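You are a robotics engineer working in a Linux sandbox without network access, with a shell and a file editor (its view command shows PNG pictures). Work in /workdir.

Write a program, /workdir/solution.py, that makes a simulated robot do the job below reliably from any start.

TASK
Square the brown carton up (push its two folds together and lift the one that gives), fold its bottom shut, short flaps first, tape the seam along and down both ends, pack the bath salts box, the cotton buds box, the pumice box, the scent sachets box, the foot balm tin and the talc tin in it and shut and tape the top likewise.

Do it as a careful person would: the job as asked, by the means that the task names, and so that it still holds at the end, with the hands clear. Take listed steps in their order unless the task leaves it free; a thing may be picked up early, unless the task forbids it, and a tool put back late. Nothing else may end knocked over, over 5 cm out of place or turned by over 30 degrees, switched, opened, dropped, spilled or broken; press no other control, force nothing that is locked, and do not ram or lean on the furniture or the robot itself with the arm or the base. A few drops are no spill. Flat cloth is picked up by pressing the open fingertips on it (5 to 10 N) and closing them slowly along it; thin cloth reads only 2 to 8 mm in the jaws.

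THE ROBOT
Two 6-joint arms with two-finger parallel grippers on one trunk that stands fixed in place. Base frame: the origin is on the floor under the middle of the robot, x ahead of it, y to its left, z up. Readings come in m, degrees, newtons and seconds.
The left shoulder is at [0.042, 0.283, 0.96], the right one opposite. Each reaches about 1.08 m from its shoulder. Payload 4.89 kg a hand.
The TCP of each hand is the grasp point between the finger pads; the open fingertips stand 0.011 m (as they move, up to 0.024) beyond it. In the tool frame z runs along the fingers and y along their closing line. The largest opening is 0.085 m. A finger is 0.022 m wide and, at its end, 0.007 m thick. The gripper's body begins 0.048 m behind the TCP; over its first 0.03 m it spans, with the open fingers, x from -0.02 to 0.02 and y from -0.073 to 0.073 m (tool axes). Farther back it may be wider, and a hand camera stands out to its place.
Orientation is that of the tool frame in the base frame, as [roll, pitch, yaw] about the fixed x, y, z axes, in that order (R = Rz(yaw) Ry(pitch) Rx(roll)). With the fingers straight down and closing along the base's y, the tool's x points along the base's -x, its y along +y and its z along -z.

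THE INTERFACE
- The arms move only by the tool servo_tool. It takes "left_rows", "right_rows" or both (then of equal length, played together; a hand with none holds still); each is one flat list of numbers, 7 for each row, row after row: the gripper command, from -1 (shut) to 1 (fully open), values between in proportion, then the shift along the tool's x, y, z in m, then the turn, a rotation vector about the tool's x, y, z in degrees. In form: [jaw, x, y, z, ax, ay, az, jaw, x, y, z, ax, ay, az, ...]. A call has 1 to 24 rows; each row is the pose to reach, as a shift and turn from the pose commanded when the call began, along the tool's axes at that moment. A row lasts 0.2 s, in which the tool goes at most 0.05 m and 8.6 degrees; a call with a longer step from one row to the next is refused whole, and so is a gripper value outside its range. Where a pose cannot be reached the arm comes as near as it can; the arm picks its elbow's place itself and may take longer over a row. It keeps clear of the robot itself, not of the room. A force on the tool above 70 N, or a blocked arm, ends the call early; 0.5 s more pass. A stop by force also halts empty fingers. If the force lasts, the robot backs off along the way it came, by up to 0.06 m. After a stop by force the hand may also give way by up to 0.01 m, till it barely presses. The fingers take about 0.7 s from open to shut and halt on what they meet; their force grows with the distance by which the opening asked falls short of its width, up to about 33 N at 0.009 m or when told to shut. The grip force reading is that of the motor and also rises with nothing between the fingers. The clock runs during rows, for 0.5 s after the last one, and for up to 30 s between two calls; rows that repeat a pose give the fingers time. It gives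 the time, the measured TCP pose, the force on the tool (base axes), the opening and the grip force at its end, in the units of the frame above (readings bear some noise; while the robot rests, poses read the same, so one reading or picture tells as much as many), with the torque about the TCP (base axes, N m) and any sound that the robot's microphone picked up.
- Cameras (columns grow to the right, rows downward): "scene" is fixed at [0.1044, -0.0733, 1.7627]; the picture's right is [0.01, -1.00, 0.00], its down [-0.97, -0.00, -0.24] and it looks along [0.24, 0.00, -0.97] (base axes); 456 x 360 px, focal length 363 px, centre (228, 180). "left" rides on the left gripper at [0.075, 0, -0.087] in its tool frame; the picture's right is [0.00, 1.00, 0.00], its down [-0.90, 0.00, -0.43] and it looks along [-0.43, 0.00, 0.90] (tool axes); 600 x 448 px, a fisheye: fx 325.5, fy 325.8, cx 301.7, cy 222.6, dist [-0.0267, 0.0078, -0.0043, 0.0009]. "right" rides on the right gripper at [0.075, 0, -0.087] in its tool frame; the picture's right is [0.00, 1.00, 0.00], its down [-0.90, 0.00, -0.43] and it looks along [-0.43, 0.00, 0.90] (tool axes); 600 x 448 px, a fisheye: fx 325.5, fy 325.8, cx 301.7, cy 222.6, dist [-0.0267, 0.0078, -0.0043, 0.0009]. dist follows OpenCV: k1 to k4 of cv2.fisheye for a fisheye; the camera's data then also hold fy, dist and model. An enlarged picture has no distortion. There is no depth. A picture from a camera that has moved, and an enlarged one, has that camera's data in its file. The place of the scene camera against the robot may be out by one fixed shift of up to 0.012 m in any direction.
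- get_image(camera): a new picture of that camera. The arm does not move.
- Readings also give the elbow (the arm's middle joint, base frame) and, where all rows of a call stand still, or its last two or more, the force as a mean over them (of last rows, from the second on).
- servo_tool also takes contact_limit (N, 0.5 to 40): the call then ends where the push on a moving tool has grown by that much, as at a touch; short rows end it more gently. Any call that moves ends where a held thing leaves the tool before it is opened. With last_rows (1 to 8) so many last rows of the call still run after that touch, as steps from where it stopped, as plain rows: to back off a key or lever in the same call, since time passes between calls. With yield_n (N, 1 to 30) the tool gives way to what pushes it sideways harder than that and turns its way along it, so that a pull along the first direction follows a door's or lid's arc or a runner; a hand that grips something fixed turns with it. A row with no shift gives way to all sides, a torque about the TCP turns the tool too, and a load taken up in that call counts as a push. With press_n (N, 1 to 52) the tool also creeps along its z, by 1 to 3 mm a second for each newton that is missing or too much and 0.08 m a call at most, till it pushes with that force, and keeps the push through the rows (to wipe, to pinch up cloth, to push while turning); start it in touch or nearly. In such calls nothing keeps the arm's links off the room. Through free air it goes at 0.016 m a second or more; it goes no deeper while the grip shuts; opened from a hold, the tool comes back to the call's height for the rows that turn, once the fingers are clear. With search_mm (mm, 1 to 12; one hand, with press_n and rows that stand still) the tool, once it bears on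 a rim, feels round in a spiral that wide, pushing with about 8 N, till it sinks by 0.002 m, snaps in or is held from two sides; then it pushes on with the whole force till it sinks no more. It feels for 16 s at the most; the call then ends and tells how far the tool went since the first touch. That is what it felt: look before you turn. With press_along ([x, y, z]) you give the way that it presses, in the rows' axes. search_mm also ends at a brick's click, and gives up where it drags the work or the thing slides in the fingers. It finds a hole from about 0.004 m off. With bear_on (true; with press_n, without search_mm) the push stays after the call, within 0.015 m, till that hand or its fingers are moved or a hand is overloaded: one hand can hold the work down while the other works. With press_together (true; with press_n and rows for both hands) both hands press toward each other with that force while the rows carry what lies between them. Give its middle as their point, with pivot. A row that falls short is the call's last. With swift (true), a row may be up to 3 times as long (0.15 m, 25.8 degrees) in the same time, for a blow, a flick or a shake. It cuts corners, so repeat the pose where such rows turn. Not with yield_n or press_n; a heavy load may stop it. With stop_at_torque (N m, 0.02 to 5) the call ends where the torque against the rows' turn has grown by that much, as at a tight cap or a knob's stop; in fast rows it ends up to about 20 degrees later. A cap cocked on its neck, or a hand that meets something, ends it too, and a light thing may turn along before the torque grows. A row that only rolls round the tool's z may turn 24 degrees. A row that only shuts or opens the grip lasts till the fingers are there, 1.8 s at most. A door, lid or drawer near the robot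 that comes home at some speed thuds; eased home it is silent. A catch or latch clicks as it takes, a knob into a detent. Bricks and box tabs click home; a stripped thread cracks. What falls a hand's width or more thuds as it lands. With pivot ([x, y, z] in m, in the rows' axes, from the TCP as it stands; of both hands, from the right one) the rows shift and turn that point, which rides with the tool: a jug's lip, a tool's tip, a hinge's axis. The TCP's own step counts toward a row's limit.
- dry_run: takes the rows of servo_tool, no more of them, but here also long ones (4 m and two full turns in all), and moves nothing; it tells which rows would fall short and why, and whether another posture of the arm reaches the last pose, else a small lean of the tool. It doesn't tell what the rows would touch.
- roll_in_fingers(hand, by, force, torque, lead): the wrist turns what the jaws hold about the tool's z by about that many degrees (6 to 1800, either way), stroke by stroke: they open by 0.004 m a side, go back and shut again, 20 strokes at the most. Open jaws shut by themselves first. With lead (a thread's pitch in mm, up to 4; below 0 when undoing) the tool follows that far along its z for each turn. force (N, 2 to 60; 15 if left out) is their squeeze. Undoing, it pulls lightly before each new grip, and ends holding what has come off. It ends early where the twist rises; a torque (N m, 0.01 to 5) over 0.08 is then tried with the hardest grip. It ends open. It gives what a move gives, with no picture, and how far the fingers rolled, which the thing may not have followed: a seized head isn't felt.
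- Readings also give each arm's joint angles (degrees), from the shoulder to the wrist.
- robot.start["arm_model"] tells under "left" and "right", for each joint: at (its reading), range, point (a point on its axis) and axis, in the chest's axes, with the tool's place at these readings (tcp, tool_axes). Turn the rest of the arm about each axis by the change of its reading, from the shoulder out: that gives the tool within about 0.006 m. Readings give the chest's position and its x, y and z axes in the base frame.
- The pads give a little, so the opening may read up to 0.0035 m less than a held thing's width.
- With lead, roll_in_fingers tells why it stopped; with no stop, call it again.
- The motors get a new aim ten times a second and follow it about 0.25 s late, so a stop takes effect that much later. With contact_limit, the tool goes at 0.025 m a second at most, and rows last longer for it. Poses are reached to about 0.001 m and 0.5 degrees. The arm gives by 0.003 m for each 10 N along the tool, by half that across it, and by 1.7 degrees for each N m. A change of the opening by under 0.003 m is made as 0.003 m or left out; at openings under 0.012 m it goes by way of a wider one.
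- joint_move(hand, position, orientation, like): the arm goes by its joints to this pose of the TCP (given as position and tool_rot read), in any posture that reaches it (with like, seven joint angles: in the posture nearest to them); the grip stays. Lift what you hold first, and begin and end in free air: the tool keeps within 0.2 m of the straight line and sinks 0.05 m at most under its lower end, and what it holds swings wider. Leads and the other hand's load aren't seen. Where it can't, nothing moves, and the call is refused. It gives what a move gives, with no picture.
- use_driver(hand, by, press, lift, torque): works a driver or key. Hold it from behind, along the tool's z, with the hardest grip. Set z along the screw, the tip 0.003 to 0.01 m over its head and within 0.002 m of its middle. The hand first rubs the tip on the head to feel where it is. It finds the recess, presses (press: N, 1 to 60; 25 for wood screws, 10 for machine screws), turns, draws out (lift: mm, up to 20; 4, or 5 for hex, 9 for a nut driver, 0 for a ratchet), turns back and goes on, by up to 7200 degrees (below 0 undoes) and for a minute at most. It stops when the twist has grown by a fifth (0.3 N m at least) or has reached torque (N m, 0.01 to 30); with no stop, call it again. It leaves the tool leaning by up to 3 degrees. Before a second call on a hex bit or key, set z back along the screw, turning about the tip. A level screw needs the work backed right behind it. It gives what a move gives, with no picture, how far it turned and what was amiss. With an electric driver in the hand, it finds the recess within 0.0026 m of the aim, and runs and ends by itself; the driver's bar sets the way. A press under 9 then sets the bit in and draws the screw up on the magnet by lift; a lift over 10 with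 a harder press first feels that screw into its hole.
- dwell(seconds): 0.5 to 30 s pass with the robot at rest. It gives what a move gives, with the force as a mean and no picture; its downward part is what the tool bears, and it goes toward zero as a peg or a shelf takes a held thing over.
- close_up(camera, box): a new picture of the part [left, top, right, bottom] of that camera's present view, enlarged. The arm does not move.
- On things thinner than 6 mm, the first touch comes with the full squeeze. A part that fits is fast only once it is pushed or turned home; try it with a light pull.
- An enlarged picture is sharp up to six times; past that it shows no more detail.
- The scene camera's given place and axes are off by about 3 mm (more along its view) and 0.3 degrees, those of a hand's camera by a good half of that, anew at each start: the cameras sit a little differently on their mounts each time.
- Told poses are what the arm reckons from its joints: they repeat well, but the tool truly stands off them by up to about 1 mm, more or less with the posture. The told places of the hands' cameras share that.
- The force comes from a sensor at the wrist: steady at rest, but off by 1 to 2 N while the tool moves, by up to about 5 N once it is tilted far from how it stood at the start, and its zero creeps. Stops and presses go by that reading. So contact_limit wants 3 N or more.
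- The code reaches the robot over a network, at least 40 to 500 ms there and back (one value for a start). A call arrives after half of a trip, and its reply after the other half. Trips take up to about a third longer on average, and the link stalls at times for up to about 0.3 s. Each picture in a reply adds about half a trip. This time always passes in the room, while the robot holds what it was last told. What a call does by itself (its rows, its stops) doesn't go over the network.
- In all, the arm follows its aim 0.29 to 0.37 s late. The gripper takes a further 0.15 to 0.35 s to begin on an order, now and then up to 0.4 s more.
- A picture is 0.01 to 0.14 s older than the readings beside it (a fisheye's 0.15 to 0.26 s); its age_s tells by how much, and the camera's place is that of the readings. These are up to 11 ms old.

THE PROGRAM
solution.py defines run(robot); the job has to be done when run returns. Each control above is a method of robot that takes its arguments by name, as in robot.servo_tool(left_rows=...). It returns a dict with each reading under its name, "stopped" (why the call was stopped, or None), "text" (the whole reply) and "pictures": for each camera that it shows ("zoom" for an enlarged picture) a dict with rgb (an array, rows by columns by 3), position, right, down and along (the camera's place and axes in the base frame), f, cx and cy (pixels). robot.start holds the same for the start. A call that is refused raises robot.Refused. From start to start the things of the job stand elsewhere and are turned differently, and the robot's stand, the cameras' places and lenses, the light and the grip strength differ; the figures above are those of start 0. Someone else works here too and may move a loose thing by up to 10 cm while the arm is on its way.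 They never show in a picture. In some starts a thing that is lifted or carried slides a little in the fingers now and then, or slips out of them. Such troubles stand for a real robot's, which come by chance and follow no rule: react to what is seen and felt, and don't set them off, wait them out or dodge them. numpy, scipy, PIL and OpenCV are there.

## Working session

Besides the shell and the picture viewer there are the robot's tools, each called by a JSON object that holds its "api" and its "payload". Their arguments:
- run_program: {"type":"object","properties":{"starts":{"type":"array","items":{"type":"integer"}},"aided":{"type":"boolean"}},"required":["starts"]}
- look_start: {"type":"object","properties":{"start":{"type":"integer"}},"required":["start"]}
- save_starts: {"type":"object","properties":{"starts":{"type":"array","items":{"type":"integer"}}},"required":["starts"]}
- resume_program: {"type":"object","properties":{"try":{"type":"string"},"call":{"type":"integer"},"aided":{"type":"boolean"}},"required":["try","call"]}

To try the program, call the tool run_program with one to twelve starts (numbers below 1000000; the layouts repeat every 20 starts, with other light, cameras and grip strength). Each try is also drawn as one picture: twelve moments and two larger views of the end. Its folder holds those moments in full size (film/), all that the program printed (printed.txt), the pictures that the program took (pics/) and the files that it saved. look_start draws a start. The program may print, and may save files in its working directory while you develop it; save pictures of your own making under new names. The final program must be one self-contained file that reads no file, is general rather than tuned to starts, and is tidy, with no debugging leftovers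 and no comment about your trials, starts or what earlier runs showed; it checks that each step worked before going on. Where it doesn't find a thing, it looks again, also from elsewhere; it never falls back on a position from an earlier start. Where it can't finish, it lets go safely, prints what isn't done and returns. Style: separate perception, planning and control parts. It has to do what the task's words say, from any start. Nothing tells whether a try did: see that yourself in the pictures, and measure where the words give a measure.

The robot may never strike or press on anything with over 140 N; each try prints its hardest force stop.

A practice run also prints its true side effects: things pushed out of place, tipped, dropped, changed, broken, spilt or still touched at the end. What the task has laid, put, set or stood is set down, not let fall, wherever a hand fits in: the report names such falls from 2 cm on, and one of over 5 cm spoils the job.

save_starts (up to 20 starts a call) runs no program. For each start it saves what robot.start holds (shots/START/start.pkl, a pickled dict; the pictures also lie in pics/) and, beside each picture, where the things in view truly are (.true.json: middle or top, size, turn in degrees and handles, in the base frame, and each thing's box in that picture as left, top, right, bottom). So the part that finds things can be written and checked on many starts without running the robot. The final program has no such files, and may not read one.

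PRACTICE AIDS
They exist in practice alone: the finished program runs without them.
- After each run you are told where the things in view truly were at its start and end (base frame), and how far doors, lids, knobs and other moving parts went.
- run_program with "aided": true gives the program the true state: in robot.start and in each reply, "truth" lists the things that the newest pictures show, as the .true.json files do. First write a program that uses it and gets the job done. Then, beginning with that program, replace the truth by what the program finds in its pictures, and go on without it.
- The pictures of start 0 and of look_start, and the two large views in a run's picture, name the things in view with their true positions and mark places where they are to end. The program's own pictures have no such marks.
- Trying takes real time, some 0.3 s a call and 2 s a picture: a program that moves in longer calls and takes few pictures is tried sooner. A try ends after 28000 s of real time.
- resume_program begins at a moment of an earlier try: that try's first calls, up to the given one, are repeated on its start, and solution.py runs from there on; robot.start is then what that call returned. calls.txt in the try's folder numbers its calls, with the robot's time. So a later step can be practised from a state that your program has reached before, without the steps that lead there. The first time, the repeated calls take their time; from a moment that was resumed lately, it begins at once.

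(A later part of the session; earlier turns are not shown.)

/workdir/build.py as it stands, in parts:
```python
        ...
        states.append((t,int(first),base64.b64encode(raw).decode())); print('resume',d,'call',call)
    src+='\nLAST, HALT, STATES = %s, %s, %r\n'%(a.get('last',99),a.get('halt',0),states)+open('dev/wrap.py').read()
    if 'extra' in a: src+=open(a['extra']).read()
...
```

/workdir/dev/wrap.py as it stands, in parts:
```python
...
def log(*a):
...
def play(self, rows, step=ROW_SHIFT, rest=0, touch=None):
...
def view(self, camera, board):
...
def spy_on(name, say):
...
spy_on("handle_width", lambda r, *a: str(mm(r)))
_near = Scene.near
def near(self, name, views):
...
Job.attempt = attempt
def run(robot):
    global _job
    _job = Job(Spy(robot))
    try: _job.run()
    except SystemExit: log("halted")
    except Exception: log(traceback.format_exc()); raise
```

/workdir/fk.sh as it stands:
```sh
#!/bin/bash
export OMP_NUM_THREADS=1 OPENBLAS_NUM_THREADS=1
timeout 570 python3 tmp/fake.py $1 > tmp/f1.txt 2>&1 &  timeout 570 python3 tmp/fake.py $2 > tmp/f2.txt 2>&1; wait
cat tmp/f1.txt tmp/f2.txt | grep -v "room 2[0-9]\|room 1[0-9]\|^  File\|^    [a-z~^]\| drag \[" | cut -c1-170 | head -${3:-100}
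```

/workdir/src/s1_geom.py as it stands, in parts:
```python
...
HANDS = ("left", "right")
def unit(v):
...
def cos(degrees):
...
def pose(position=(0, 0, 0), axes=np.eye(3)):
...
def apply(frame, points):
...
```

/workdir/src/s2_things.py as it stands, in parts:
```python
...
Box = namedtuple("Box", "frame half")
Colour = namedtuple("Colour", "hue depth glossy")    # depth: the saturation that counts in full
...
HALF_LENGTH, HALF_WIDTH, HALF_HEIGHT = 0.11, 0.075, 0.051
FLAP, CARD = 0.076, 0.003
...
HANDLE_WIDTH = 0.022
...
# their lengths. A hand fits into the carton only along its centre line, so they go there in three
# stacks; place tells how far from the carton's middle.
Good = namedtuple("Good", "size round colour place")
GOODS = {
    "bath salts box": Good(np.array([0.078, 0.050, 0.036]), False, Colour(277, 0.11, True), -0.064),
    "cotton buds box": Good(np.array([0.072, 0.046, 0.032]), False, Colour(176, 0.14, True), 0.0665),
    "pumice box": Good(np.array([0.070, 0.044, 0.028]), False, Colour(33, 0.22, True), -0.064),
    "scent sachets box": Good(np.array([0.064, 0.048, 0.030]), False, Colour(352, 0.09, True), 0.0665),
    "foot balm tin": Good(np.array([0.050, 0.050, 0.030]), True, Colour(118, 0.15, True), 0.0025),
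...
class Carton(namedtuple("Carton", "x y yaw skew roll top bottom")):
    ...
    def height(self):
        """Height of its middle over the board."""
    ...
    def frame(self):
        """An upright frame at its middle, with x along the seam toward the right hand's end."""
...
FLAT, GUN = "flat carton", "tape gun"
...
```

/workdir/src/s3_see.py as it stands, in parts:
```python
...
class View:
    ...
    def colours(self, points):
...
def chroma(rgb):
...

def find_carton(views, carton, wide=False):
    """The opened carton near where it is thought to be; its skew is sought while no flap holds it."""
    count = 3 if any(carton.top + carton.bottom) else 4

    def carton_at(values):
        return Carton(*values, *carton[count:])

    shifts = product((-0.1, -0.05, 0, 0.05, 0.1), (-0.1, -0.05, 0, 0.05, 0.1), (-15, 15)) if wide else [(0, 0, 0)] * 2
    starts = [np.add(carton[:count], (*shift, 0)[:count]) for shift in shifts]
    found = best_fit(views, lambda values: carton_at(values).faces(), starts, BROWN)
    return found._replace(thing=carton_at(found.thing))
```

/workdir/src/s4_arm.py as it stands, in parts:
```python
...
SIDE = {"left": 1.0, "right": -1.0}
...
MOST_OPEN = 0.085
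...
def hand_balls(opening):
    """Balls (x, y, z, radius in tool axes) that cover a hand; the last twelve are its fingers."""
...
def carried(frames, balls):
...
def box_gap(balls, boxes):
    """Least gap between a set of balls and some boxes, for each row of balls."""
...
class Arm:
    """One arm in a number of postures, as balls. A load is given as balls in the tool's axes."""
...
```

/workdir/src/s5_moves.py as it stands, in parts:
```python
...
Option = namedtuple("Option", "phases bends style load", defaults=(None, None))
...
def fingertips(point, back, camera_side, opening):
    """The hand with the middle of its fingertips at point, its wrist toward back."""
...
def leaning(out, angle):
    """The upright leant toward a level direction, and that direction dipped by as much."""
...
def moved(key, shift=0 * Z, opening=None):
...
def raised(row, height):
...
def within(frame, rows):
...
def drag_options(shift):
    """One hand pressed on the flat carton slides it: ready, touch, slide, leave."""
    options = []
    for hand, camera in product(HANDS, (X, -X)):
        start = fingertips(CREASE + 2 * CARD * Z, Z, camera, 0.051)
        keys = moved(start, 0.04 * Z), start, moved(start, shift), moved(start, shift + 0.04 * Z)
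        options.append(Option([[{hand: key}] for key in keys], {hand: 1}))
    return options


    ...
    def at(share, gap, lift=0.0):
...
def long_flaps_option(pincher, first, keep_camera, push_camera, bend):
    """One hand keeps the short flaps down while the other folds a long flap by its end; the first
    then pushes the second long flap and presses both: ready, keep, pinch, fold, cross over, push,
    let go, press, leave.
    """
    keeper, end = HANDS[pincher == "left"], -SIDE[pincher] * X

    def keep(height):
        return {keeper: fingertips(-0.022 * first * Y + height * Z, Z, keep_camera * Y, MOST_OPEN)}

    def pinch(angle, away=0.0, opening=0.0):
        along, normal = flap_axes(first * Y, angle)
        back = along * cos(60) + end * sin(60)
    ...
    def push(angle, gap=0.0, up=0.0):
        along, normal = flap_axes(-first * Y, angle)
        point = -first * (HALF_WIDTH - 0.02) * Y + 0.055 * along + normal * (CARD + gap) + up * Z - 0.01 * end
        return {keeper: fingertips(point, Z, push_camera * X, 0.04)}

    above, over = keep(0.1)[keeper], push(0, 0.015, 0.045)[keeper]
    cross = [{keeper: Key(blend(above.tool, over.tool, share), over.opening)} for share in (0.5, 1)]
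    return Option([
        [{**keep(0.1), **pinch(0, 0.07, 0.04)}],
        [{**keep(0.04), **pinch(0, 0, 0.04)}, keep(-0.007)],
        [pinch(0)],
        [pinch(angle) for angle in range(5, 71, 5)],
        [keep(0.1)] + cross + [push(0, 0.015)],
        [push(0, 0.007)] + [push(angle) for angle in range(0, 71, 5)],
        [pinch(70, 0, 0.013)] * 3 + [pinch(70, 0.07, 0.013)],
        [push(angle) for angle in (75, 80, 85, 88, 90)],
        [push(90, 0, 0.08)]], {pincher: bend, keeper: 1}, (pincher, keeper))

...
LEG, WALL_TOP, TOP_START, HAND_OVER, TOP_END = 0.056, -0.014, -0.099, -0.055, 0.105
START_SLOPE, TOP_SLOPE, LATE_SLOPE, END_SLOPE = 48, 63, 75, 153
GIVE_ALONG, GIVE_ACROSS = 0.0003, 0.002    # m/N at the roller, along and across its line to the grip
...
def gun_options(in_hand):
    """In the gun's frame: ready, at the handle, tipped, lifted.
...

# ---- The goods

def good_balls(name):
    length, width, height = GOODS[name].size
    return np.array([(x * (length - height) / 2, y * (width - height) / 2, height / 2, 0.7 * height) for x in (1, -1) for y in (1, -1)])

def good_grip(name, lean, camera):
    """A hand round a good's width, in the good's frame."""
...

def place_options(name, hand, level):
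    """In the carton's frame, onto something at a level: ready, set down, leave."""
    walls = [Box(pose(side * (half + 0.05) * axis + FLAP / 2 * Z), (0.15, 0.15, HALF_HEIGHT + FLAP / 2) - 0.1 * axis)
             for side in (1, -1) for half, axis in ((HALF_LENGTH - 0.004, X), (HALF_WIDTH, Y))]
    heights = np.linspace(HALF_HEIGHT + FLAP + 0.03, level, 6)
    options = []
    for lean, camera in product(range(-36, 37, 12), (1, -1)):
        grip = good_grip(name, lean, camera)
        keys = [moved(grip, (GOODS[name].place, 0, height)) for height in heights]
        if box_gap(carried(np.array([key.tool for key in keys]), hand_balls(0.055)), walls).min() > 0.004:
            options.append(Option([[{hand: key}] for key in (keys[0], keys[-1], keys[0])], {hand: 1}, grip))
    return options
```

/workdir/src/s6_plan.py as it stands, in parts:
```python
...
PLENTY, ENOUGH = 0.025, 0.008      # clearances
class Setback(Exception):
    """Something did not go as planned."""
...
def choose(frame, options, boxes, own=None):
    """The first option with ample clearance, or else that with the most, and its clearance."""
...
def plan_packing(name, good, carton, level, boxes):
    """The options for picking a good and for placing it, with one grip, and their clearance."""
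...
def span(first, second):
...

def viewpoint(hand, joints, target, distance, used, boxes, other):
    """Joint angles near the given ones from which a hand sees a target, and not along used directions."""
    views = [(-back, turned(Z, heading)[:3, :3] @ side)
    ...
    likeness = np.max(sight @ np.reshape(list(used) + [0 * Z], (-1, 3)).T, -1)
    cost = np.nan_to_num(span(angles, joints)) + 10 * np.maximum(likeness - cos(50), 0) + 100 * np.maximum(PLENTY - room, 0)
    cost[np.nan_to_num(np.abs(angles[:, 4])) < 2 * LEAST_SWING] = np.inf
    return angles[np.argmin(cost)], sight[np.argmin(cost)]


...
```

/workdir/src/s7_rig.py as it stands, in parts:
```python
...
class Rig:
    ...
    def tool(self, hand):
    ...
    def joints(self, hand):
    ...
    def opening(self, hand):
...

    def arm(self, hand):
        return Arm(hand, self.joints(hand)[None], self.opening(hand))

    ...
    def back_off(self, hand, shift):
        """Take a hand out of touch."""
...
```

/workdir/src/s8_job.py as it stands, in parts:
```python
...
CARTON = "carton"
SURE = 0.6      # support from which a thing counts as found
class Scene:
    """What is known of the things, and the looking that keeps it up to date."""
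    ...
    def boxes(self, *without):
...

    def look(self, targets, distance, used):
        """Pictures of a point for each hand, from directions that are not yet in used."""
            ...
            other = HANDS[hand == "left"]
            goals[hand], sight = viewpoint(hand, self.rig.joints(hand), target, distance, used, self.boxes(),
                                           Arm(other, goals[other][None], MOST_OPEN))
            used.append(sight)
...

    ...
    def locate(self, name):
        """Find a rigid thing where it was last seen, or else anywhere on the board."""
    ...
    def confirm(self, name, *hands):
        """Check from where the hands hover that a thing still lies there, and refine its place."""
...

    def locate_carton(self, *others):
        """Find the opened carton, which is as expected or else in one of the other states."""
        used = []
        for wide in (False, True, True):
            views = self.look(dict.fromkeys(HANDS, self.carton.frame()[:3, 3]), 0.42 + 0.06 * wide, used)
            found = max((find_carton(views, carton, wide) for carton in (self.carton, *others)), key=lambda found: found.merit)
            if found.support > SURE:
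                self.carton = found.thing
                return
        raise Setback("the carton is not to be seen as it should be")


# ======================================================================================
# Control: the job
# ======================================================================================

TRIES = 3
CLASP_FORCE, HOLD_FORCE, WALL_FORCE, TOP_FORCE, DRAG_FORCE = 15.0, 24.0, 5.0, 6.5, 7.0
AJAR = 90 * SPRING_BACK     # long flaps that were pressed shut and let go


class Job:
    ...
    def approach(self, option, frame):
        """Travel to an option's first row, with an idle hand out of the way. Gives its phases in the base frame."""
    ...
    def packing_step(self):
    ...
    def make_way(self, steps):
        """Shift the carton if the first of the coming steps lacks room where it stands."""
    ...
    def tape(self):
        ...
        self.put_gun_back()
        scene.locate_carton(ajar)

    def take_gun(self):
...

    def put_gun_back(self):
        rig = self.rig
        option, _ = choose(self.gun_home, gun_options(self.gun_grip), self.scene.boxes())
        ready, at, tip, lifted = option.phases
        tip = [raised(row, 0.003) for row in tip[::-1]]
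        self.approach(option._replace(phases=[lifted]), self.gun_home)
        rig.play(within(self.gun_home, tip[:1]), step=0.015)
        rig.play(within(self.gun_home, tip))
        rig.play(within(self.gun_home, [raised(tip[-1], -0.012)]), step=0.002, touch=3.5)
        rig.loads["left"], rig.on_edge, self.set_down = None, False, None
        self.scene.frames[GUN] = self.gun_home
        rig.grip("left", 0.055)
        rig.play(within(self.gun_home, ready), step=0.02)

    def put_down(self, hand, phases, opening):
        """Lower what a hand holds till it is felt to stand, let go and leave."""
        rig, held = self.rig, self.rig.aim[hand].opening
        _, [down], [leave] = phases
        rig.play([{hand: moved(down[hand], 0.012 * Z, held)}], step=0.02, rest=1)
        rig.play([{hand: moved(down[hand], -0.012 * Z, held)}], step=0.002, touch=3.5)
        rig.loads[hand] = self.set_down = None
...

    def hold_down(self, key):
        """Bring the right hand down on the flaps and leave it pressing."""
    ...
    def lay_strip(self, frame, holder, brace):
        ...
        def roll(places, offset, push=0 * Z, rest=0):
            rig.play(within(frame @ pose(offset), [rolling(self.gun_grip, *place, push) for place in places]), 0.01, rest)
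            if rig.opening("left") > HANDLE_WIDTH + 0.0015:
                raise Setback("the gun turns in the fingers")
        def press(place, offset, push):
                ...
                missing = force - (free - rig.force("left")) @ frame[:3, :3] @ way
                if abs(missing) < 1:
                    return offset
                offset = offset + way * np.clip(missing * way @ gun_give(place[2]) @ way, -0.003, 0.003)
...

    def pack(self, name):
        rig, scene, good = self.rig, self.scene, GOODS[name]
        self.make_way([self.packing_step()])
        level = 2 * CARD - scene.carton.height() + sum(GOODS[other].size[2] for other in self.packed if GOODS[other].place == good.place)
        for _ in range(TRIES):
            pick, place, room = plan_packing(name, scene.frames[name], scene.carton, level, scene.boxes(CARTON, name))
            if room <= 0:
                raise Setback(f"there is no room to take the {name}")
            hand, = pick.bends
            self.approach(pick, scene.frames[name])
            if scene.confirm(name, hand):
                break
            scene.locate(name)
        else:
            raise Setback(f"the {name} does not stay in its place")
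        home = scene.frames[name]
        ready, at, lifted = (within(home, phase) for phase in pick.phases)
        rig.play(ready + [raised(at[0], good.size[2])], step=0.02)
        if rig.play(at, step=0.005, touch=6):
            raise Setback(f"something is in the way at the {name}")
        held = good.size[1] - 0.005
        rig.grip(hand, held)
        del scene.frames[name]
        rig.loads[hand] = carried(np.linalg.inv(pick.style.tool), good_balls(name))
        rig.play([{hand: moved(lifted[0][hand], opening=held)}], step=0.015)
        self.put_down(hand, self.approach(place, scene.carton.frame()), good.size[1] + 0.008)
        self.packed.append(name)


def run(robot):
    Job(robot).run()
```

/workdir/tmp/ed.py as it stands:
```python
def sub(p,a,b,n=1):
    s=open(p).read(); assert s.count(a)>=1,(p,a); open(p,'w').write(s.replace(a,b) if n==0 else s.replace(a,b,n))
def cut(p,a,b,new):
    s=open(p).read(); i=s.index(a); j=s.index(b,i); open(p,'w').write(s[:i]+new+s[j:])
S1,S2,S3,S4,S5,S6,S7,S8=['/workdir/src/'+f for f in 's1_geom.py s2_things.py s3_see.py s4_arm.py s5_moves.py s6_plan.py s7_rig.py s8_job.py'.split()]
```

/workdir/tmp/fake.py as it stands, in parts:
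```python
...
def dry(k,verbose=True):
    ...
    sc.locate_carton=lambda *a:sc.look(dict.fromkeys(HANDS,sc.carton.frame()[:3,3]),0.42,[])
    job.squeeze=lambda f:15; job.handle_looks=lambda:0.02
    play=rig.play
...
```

View /workdir/tmp/m.png

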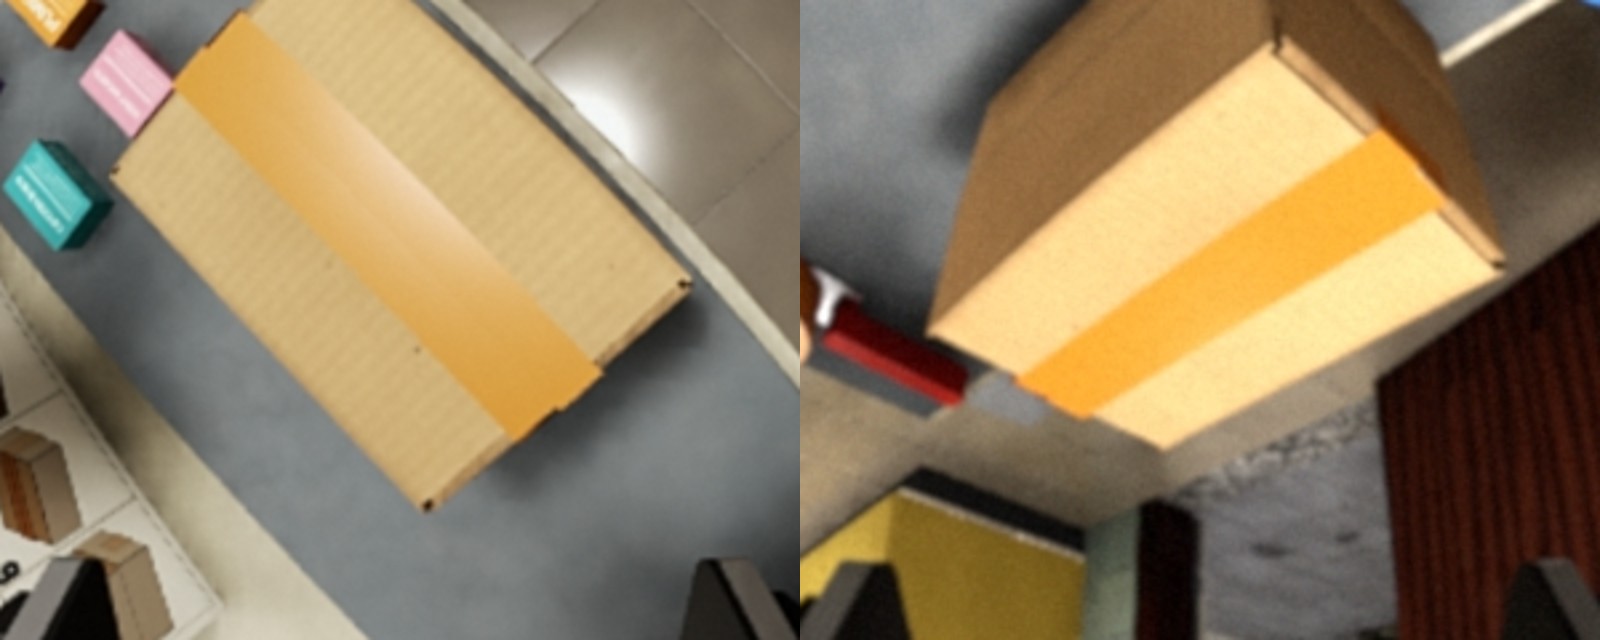

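```bash
cd /workdir
python3 - <<'E'
exec(open('tmp/ed.py').read())
# ---- inspection
sub(S3,'def find_carton(','''def tape_seen(views, carton):
    """The shares of the seam and of the upper parts of both end walls whose colour shows tape."""
    def shows(view, point, normal):
        line = apply(carton.mouth(), point + np.outer((-0.01, -0.006, 0.006, 0.01, -0.05, -0.045, 0.045, 0.05), Y))
        middle, sides = np.median(chroma(view.colours(line)).reshape(2, 4, 2), 1)
        return unit(view.origin - line[0]) @ carton.mouth()[:3, :3] @ normal > 0.25 and np.linalg.norm(middle - sides) > 0.03

    parts = [(np.linspace((-0.1, 0, CARD), (0.1, 0, CARD), 11), Z)]
    parts += [(end * (HALF_LENGTH + CARD) - np.outer(np.linspace(0.01, 0.04, 6), Z), end) for end in (X, -X)]
    return [np.mean([any(shows(view, point, normal) for view in views) for point in points]) for points, normal in parts]


def find_carton(''')
sub(S6,'''def viewpoint(hand, joints, target, distance, used, boxes, other):
    """Joint angles near the given ones from which a hand sees a target, and not along used directions."""''','''def viewpoint(hand, joints, target, facing, distance, used, boxes, other):
    """Joint angles near the given ones from which a hand sees a face at target, and not along used directions."""''')
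sub(S6,'''    cost = np.nan_to_num(span(angles, joints)) + 10 * np.maximum(likeness - cos(50), 0) + 100 * np.maximum(PLENTY - room, 0)
''','''    cost = np.nan_to_num(span(angles, joints)) + 100 * np.maximum(PLENTY - room, 0)
    cost += 10 * np.maximum(likeness - cos(50), 0) + 10 * np.maximum(sight @ facing + cos(55), 0)
''')
sub(S8,'def look(self, targets, distance, used):','def look(self, targets, distance, used, facing=None):')
sub(S8,'''viewpoint(hand, self.rig.joints(hand), target, distance, used, self.boxes(),
                                           Arm(other''','''viewpoint(hand, self.rig.joints(hand), target, facing[hand] if facing else Z, distance, used,
                                           self.boxes(), Arm(other''')
cut(S8,'    def locate_carton(','\n\n# =====','''    def locate_carton(self, *others):
        """Find the opened carton, which is as expected or else in one of the other states."""
        used = []
        for wide in (False, True, True):
            views = self.look(dict.fromkeys(HANDS, self.carton.frame()[:3, 3]), 0.42 + 0.06 * wide, used)
            found = max((find_carton(views, carton, wide) for carton in (self.carton, *others)), key=lambda found: found.merit)
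            if found.support > SURE:
                self.carton = found.thing
                return views
        raise Setback("the carton is not to be seen as it should be")

    def taped(self, views):
        """Whether the tape is seen on the seam and on both ends, in some pictures or in new ones."""
        mouth, used = self.carton.mouth(), []
        ends = {hand: -SIDE[hand] * mouth[:3, 0] for hand in HANDS}
        for _ in range(2):
            views = views + self.look({hand: mouth[:3, 3] + 0.07 * end for hand, end in ends.items()}, 0.34, used, ends)
            if min(tape_seen(views, self.carton)) > 0.8:
                return True
        return False
''')
sub(S8,'''        scene.locate_carton(ajar)
''','''        if not scene.taped(scene.locate_carton(ajar)):
            raise Setback("the tape does not cover the seam and both ends")
''')
# ---- stroke
sub(S5,'= 48, 63, 75, 153','= 48, 63, 75, 159')
sub(S8,'if rig.opening("left") > HANDLE_WIDTH + 0.0015:','if rig.opening("left") > HANDLE_WIDTH + 0.003:')
sub(S8,'''                if abs(missing) < 1:
                    return offset''','''                pried = rig.opening("left") > HANDLE_WIDTH + 0.0007
                if -1.5 < missing < 1 + pried:
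                    return offset''')
# ---- catching the short flaps one after the other
sub(S5,'''    def keep(height):
        return {keeper: fingertips(-0.022 * first * Y + height * Z, Z, keep_camera * Y, MOST_OPEN)}
''','''    def keep(height, shift=0.0, lean=0):
        point = -0.022 * first * Y + height * Z - shift * end
        return {keeper: fingertips(point, leaning(-end, lean)[0], keep_camera * Y, MOST_OPEN)}
''')
sub(S5,'''        [{**keep(0.1), **pinch(0, 0.07, 0.04)}],
        [{**keep(0.04), **pinch(0, 0, 0.04)}, keep(-0.007)],''','''        [{**keep(0.1, 0.007, 16), **pinch(0, 0.07, 0.04)}],
        [{**keep(0.06, 0.007, 16), **pinch(0, 0, 0.04)}, keep(0.028, 0.007, 16), keep(0.026, -0.006, 16), keep(0.012, -0.004), keep(-0.007)],''')
sub(S5,'''    then pushes the second long flap and presses both: ready, keep, pinch, fold, cross over, push,
    let go, press, leave.
''','''    then pushes the second long flap and presses both: ready, keep, pinch, fold, cross over, push,
    let go, press, leave. Its fingers barely span the short flaps, so they catch one after the other.
''')
# ---- packing
sub(S2,'# stacks; place tells how far from the carton\'s middle.','# stacks; place tells how far from the carton\'s middle. The lowest boxes touch the end walls.')
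sub(S2,'Colour(277, 0.11, True), -0.064','Colour(277, 0.11, True), -0.071')
sub(S2,'Colour(176, 0.14, True), 0.0665','Colour(176, 0.14, True), 0.074')
sub(S2,'Colour(33, 0.22, True), -0.064','Colour(33, 0.22, True), -0.072')
sub(S2,'Colour(352, 0.09, True), 0.0665','Colour(352, 0.09, True), 0.075')
cut(S5,'def place_options(','@@@' if 0 else '    return options\n','''def place_options(name, hand, level):
    """In the carton's frame, onto something at a level: ready, low, in place, leave. The way in keeps off the end wall."""
    walls = [Box(pose(side * (half + 0.05) * axis + FLAP / 2 * Z), (0.15, 0.15, HALF_HEIGHT + FLAP / 2) - 0.1 * axis)
             for side in (1, -1) for half, axis in ((HALF_LENGTH - 0.002, X), (HALF_WIDTH, Y))]
    place = GOODS[name].place
    entry, top = place - 0.015 * round(place / 0.07), HALF_HEIGHT + FLAP + 0.03
    options = []
    for lean, camera in product(range(-36, 37, 12), (1, -1)):
        grip = good_grip(name, lean, camera)
        keys = [moved(grip, (x, 0, z)) for x, z in ((entry, top), (entry, level + 0.012), (place, level + 0.008), (place, top))]
        way = np.linspace(keys[3].tool, moved(grip, (place, 0, level)).tool, 6)
        if box_gap(carried(way, hand_balls(0.055)), walls).min() > 0.004:
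            options.append(Option([[{hand: key}] for key in keys], {hand: 1}, grip))
''') if 0 else None
s=open(S5).read(); i=s.index('def place_options('); s=s[:i]+'''def place_options(name, hand, level):
    """In the carton's frame, onto something at a level: ready, low, over its place, leave. The way in keeps off the end wall."""
    walls = [Box(pose(side * (half + 0.05) * axis + FLAP / 2 * Z), (0.15, 0.15, HALF_HEIGHT + FLAP / 2) - 0.1 * axis)
             for side in (1, -1) for half, axis in ((HALF_LENGTH - 0.002, X), (HALF_WIDTH, Y))]
    place, low, top = GOODS[name].place, level + HOVER, HALF_HEIGHT + FLAP + 0.03
    entry = place - 0.015 * round(place / 0.07)
    options = []
    for lean, camera in product(range(-36, 37, 12), (1, -1)):
        grip = good_grip(name, lean, camera)
        keys = [moved(grip, (x, 0, z)) for x, z in ((entry, top), (entry, low), (place, low), (place, top))]
        way = np.linspace(keys[3].tool, moved(keys[2], -HOVER * Z).tool, 6)
        if box_gap(carried(way, hand_balls(0.055)), walls).min() > 0.004:
            options.append(Option([[{hand: key}] for key in keys], {hand: 1}, grip))
    return options


'''
s=s.replace('# ---- The goods\n','# ---- The goods\n\nHOVER = 0.01        # from this height a thing is set down by touch\n\n')
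open(S5,'w').write(s)
sub(S7,'''    def arm(self, hand):''','''    def holds(self, hand):
        return self.reading[hand + "_grasp_force"] > 6 and self.opening(hand) > 0.012

    def arm(self, hand):''')
cut(S8,'    def put_gun_back(','    def hold_down(','''    def put_gun_back(self):
        rig = self.rig
        option, _ = choose(self.gun_home, gun_options(self.gun_grip), self.scene.boxes())
        ready, _, tip, lifted = option.phases
        tip = within(self.gun_home, [raised(row, 0.003) for row in tip[::-1]])
        self.approach(option._replace(phases=[lifted]), self.gun_home)
        rig.play(tip[:1], step=0.015)
        rig.play(tip)
        self.put_down("left", 0.055, 0.07)
        self.scene.frames[GUN] = self.gun_home

    def put_down(self, hand, opening, rise):
        """Lower what a hand holds till it is felt to stand, let go and rise."""
        rig = self.rig
        rig.play([{hand: moved(rig.aim[hand], -2 * HOVER * Z)}], step=0.002, touch=3.5)
        rig.loads[hand], rig.on_edge, self.set_down = None, False, None
        rig.grip(hand, opening)
        rig.play([{hand: moved(rig.aim[hand], rise * Z)}], step=0.02)

''')
cut(S8,'    def pack(self','def run(robot)','''    def pack(self, name):
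        rig, scene, good = self.rig, self.scene, GOODS[name]
        self.make_way([self.packing_step()])
        under = [GOODS[other].size[2] for other in self.packed if abs(GOODS[other].place - good.place) < 0.02]
        place = self.take_good(name, 2 * CARD - scene.carton.height() + sum(under))
        hand, = place.bends
        held = rig.aim[hand].opening
        [ready], [low], [over], _ = self.approach(place, scene.carton.frame())
        for shift in np.outer((0, 0.007, -0.007), scene.carton.frame()[:3, 0]):
            rig.play([{hand: moved(ready[hand], shift + min(0.0, rig.aim[hand].tool[2, 3] - ready[hand].tool[2, 3]) * Z, held)}], step=0.005)
            if not rig.play([{hand: moved(low[hand], shift, held)}], step=0.005, touch=5):
                rig.play([{hand: moved(over[hand], shift * good.round, held)}], step=0.003, touch=5)
                break
            rig.back_off(hand, HOVER * Z)
        else:
            raise Setback(f"the {name} does not go down into the carton")
        if not rig.holds(hand):
            raise Setback(f"the {name} has slipped out of the fingers")
        self.put_down(hand, good.size[1] + 0.008, ready[hand].tool[2, 3] - low[hand].tool[2, 3])
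        self.packed.append(name)

    def take_good(self, name, level):
        """Pick a good up; gives the option for placing it on a level of the carton."""
        rig, scene, (_, width, height) = self.rig, self.scene, GOODS[name].size
        for _ in range(TRIES):
            pick, place, room = plan_packing(name, scene.frames[name], scene.carton, level, scene.boxes(CARTON, name))
            if room <= 0:
                raise Setback(f"there is no room to take the {name}")
            hand, = pick.bends
            self.approach(pick, scene.frames[name])
            if scene.confirm(name, hand):
                break
            scene.locate(name)
        else:
            raise Setback(f"the {name} does not stay in its place")
        home = scene.frames[name]
        ready, [at], _ = (within(home, phase) for phase in pick.phases)
        rig.play(ready + [raised(at, height)], step=0.02)
        if rig.play([at], step=0.005, touch=6):
            raise Setback(f"something is in the way at the {name}")
        rig.grip(hand, width - 0.004)
        if not rig.holds(hand):
            rig.grip(hand, at[hand].opening)
            raise Setback(f"the {name} is not in the fingers")

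        def put_back():
            self.approach(pick, home)
            rig.play([{hand: moved(at[hand], HOVER * Z, rig.aim[hand].opening)}], step=0.015)
            self.put_down(hand, at[hand].opening, 0.07)
            scene.frames[name] = home

        del scene.frames[name]
        rig.loads[hand], self.set_down = carried(np.linalg.inv(pick.style.tool), good_balls(name)), put_back
        rig.play([{hand: moved(rig.aim[hand], 0.07 * Z)}], step=0.015)
        return place


''')
sub('dev/wrap.py','_near = Scene.near','spy_on("tape_seen", lambda r, *a: str(np.round(r, 2).tolist()))\n_near = Scene.near')
sub('tmp/fake.py',"job.handle_looks=lambda:0.02","job.handle_looks=lambda:0.02; rig.holds=lambda h:True; Scene_taped=sc.taped; sc.taped=lambda v:Scene_taped([]); globals()['tape_seen']=lambda *a:[1]")
E
cat > dev/x_insp.py <<'E'

_turn = Job.turn
def turn(self, roll, steps):
    if roll == 0: log("taped", self.scene.taped([]))
    _turn(self, roll, steps)
Job.turn = turn
E
./fk.sh "2" "16"; ./build.py from=039_start2:6 halt=1 extra=dev/x_insp.py
```

```text
start 2
2 sim 751 s, 246 calls, cpu 34 s; gun lean 0
start 16
16 sim 775 s, 258 calls, cpu 41 s; gun lean 0
resume runs/039_start2 call 137
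```

{"api": "resume_program", "payload": {"try": "039_start2", "call": 137, "aided": true}}

```text
start 2: the program ran to its end; ended at 367 s after 10 calls; force stops 1, the hardest at 101 N; side effects: none; picture: runs/040_start2/film.png
truly, at the start (base frame, m): bath salts box middle [0.484, -0.267, 0.766], turned -39.0 degrees; brown carton inside top [0.679, 0.183, 0.826], turned -135.0 degrees; cotton buds box middle [0.564, -0.158, 0.764], turned -135.0 degrees; pumice box middle [0.414, -0.166, 0.762], turned -135.0 degrees; scent sachets box middle [0.49, -0.09, 0.763], turned -135.0 degrees; foot balm tin middle [0.328, -0.047, 0.763], turned 80.0 degrees; talc tin middle [0.381, 0.025, 0.767], turned 13.0 degrees; carton leaflet middle [0.769, -0.246, 0.873], turned -142.0 degrees; brown carton front bottom flap middle [0.648, 0.215, 0.75], turned to 0.0 degrees (shut 90.0, open 0.0); brown carton left bottom flap middle [0.675, 0.237, 0.756], turned to 0.0 degrees (shut 90.0, open 0.0); brown carton back bottom flap middle [0.542, 0.109, 0.759], turned to 0.0 degrees (shut 90.0, open 0.0); brown carton right bottom flap middle [0.52, 0.081, 0.752], turned to -0.0 degrees (shut 90.0, open 0.0); brown carton left wall middle [0.736, 0.177, 0.756], turned to 2.0 degrees (shut 90.0, open 0.0); brown carton back wall middle [0.605, 0.046, 0.759], turned to 178.0 degrees (shut 90.0, open 0.0); packing board middle [0.672, 0.099, 0.744], turned -135.0 degrees; brown carton right wall middle [0.58, 0.021, 0.752], turned to 2.0 degrees (shut 90.0, open 0.0)
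truly, at the end (base frame, m): brown carton middle [0.905, 0.201, 0.874], turned 146.0 degrees; bath salts box middle [0.484, -0.267, 0.766], turned -39.0 degrees; brown carton inside top [0.862, 0.137, 0.919], turned 146.0 degrees; cotton buds box middle [0.564, -0.158, 0.764], turned -135.0 degrees; pumice box middle [0.414, -0.166, 0.762], turned -135.0 degrees; scent sachets box middle [0.49, -0.09, 0.763], turned -135.0 degrees; foot balm tin middle [0.328, -0.047, 0.763], turned 80.0 degrees; talc tin middle [0.381, 0.025, 0.767], turned 13.0 degrees; brown carton right wall middle [0.767, 0.201, 0.874], turned to 87.4 degrees (shut 90.0, open 0.0); brown carton right bottom flap middle [0.797, 0.179, 0.921], turned to 89.7 degrees (shut 90.0, open 0.0); brown carton right top flap middle [0.767, 0.202, 0.79], turned to -0.0 degrees (shut 90.0, open 0.0); brown carton back bottom flap middle [0.835, 0.109, 0.925], turned to 89.9 degrees (shut 90.0, open 0.0); brown carton front bottom flap middle [0.884, 0.169, 0.925], turned to 90.0 degrees (shut 90.0, open 0.0); brown carton back wall middle [0.814, 0.077, 0.874], turned to 92.6 degrees (shut 90.0, open 0.0); packing board middle [0.672, 0.099, 0.744], turned -135.0 degrees; brown carton front top flap middle [0.905, 0.2, 0.786], turned to 1.2 degrees (shut 90.0, open 0.0)
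truly, parts that move: brown carton front bottom flap turns from 90 (shut) to 0 (open) degrees: 0 at the start, 0 to 90.3 on the way, 90 at the end; brown carton left bottom flap turns from 90 (shut) to 0 (open) degrees: 0 at the start, 0 to 90 on the way, 89.7 at the end; brown carton back bottom flap turns from 90 (shut) to 0 (open) degrees: 0 at the start, 0 to 90.3 on the way, 89.9 at the end; brown carton right bottom flap turns from 90 (shut) to 0 (open) degrees: -0 at the start, -0 to 90.5 on the way, 89.7 at the end; brown carton left wall turns from 90 (shut) to 0 (open) degrees: 2 at the start, 2 to 2 on the way, 2 at the end; brown carton back wall turns from 90 (shut) to 0 (open) degrees: 178 at the start, 90.3 to 178 on the way, 92.6 at the end; brown carton right wall turns from 90 (shut) to 0 (open) degrees: 2 at the start, 2 to 89.7 on the way, 87.4 at the end; brown carton back top flap turns from 90 (shut) to 0 (open) degrees: 1.4 at the start, -0.3 to 1.4 on the way, -0.3 at the end
```

```bash
cd /workdir; cat > lg.sh <<'E'
#!/bin/bash
# lg.sh RUN(or last) [grep -v pattern]
d=$( [ "$1" = last ] && ls -d runs/* | tail -1 || ls -d runs/$1* ); 
sed -e 's/the commanded pose.*//; s/ (0\.[0-9]s)//; s/tape\/lay_strip\///; s/the force on the tool changed by as much as was asked/TOUCH/; s/  */ /g; s/\[ /[/g' $d/log.txt | grep -v "route ok\|${2:-@@@}" | cut -c1-${3:-190}
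E
chmod +x lg.sh; ./lg.sh last
```

```text
137 0 === STEP 6
141 350 tape_seen [0.36, 0.83, 0.0]
144 353 tape_seen [1.0, 0.83, 0.0]
144 353 taped False
144 353 plan_carry [606. 160.4] -125 roll -90 [[-30, 48, -1, 1], [-45, 38, 1, 1]] (1.9s)
147 367 MSG stopped in row 4 (left hand): the force on the tool passed its limit at 101 N (the readings are from after the stop); 
147 367 turn/turn/carry l z925 e0.0 F[-1.1 0.2 3.2] T[1.5 -3.3 0.7] o55.1 g0 r z908 e0.0 F[-0.7 -0.4 -1.1] T[1.7 -0.4 -1.2] o54.9 g0
147 367 SETBACK <run_path>.Setback: stopped in row 4 (left hand): the force on the tool passed its limit at 101 N (the readings are from after the stop); 
147 367 halted
```

View /workdir/runs/040_start2/film.png

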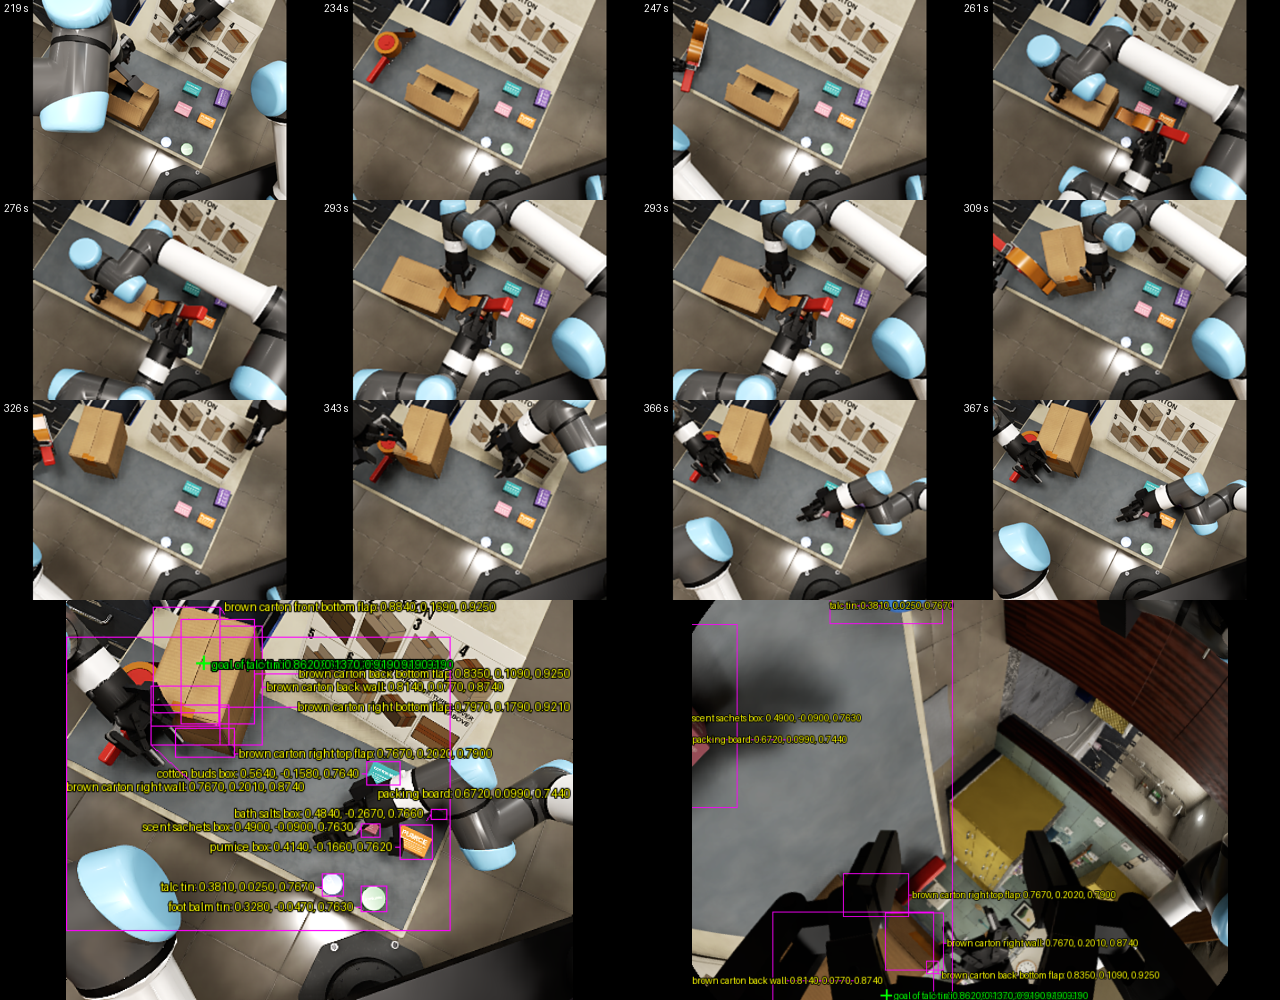

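```bash
cd /workdir && tail -12 runs/040_start2/calls.txt; ls runs/040_start2/*.pkl; python3 tmp/vw.py 2 0.9 runs/040_start2/v0140.pkl runs/040_start2/v0141.pkl runs/040_start2/v0143.pkl runs/040_start2/v0144.pkl; cp tmp/m.png tmp/m2.png
```

```text
136 343.1 s get_image
137 343.2 s get_image
138 348.1 s servo_tool
139 349.7 s servo_tool
140 349.8 s get_image
141 349.9 s get_image
142 353.2 s servo_tool
143 353.3 s get_image
144 353.4 s get_image
145 360.4 s servo_tool
146 365.5 s servo_tool
147 366.7 s servo_tool
runs/040_start2/state6.pkl
runs/040_start2/v0140.pkl
runs/040_start2/v0141.pkl
runs/040_start2/v0143.pkl
runs/040_start2/v0144.pkl
```

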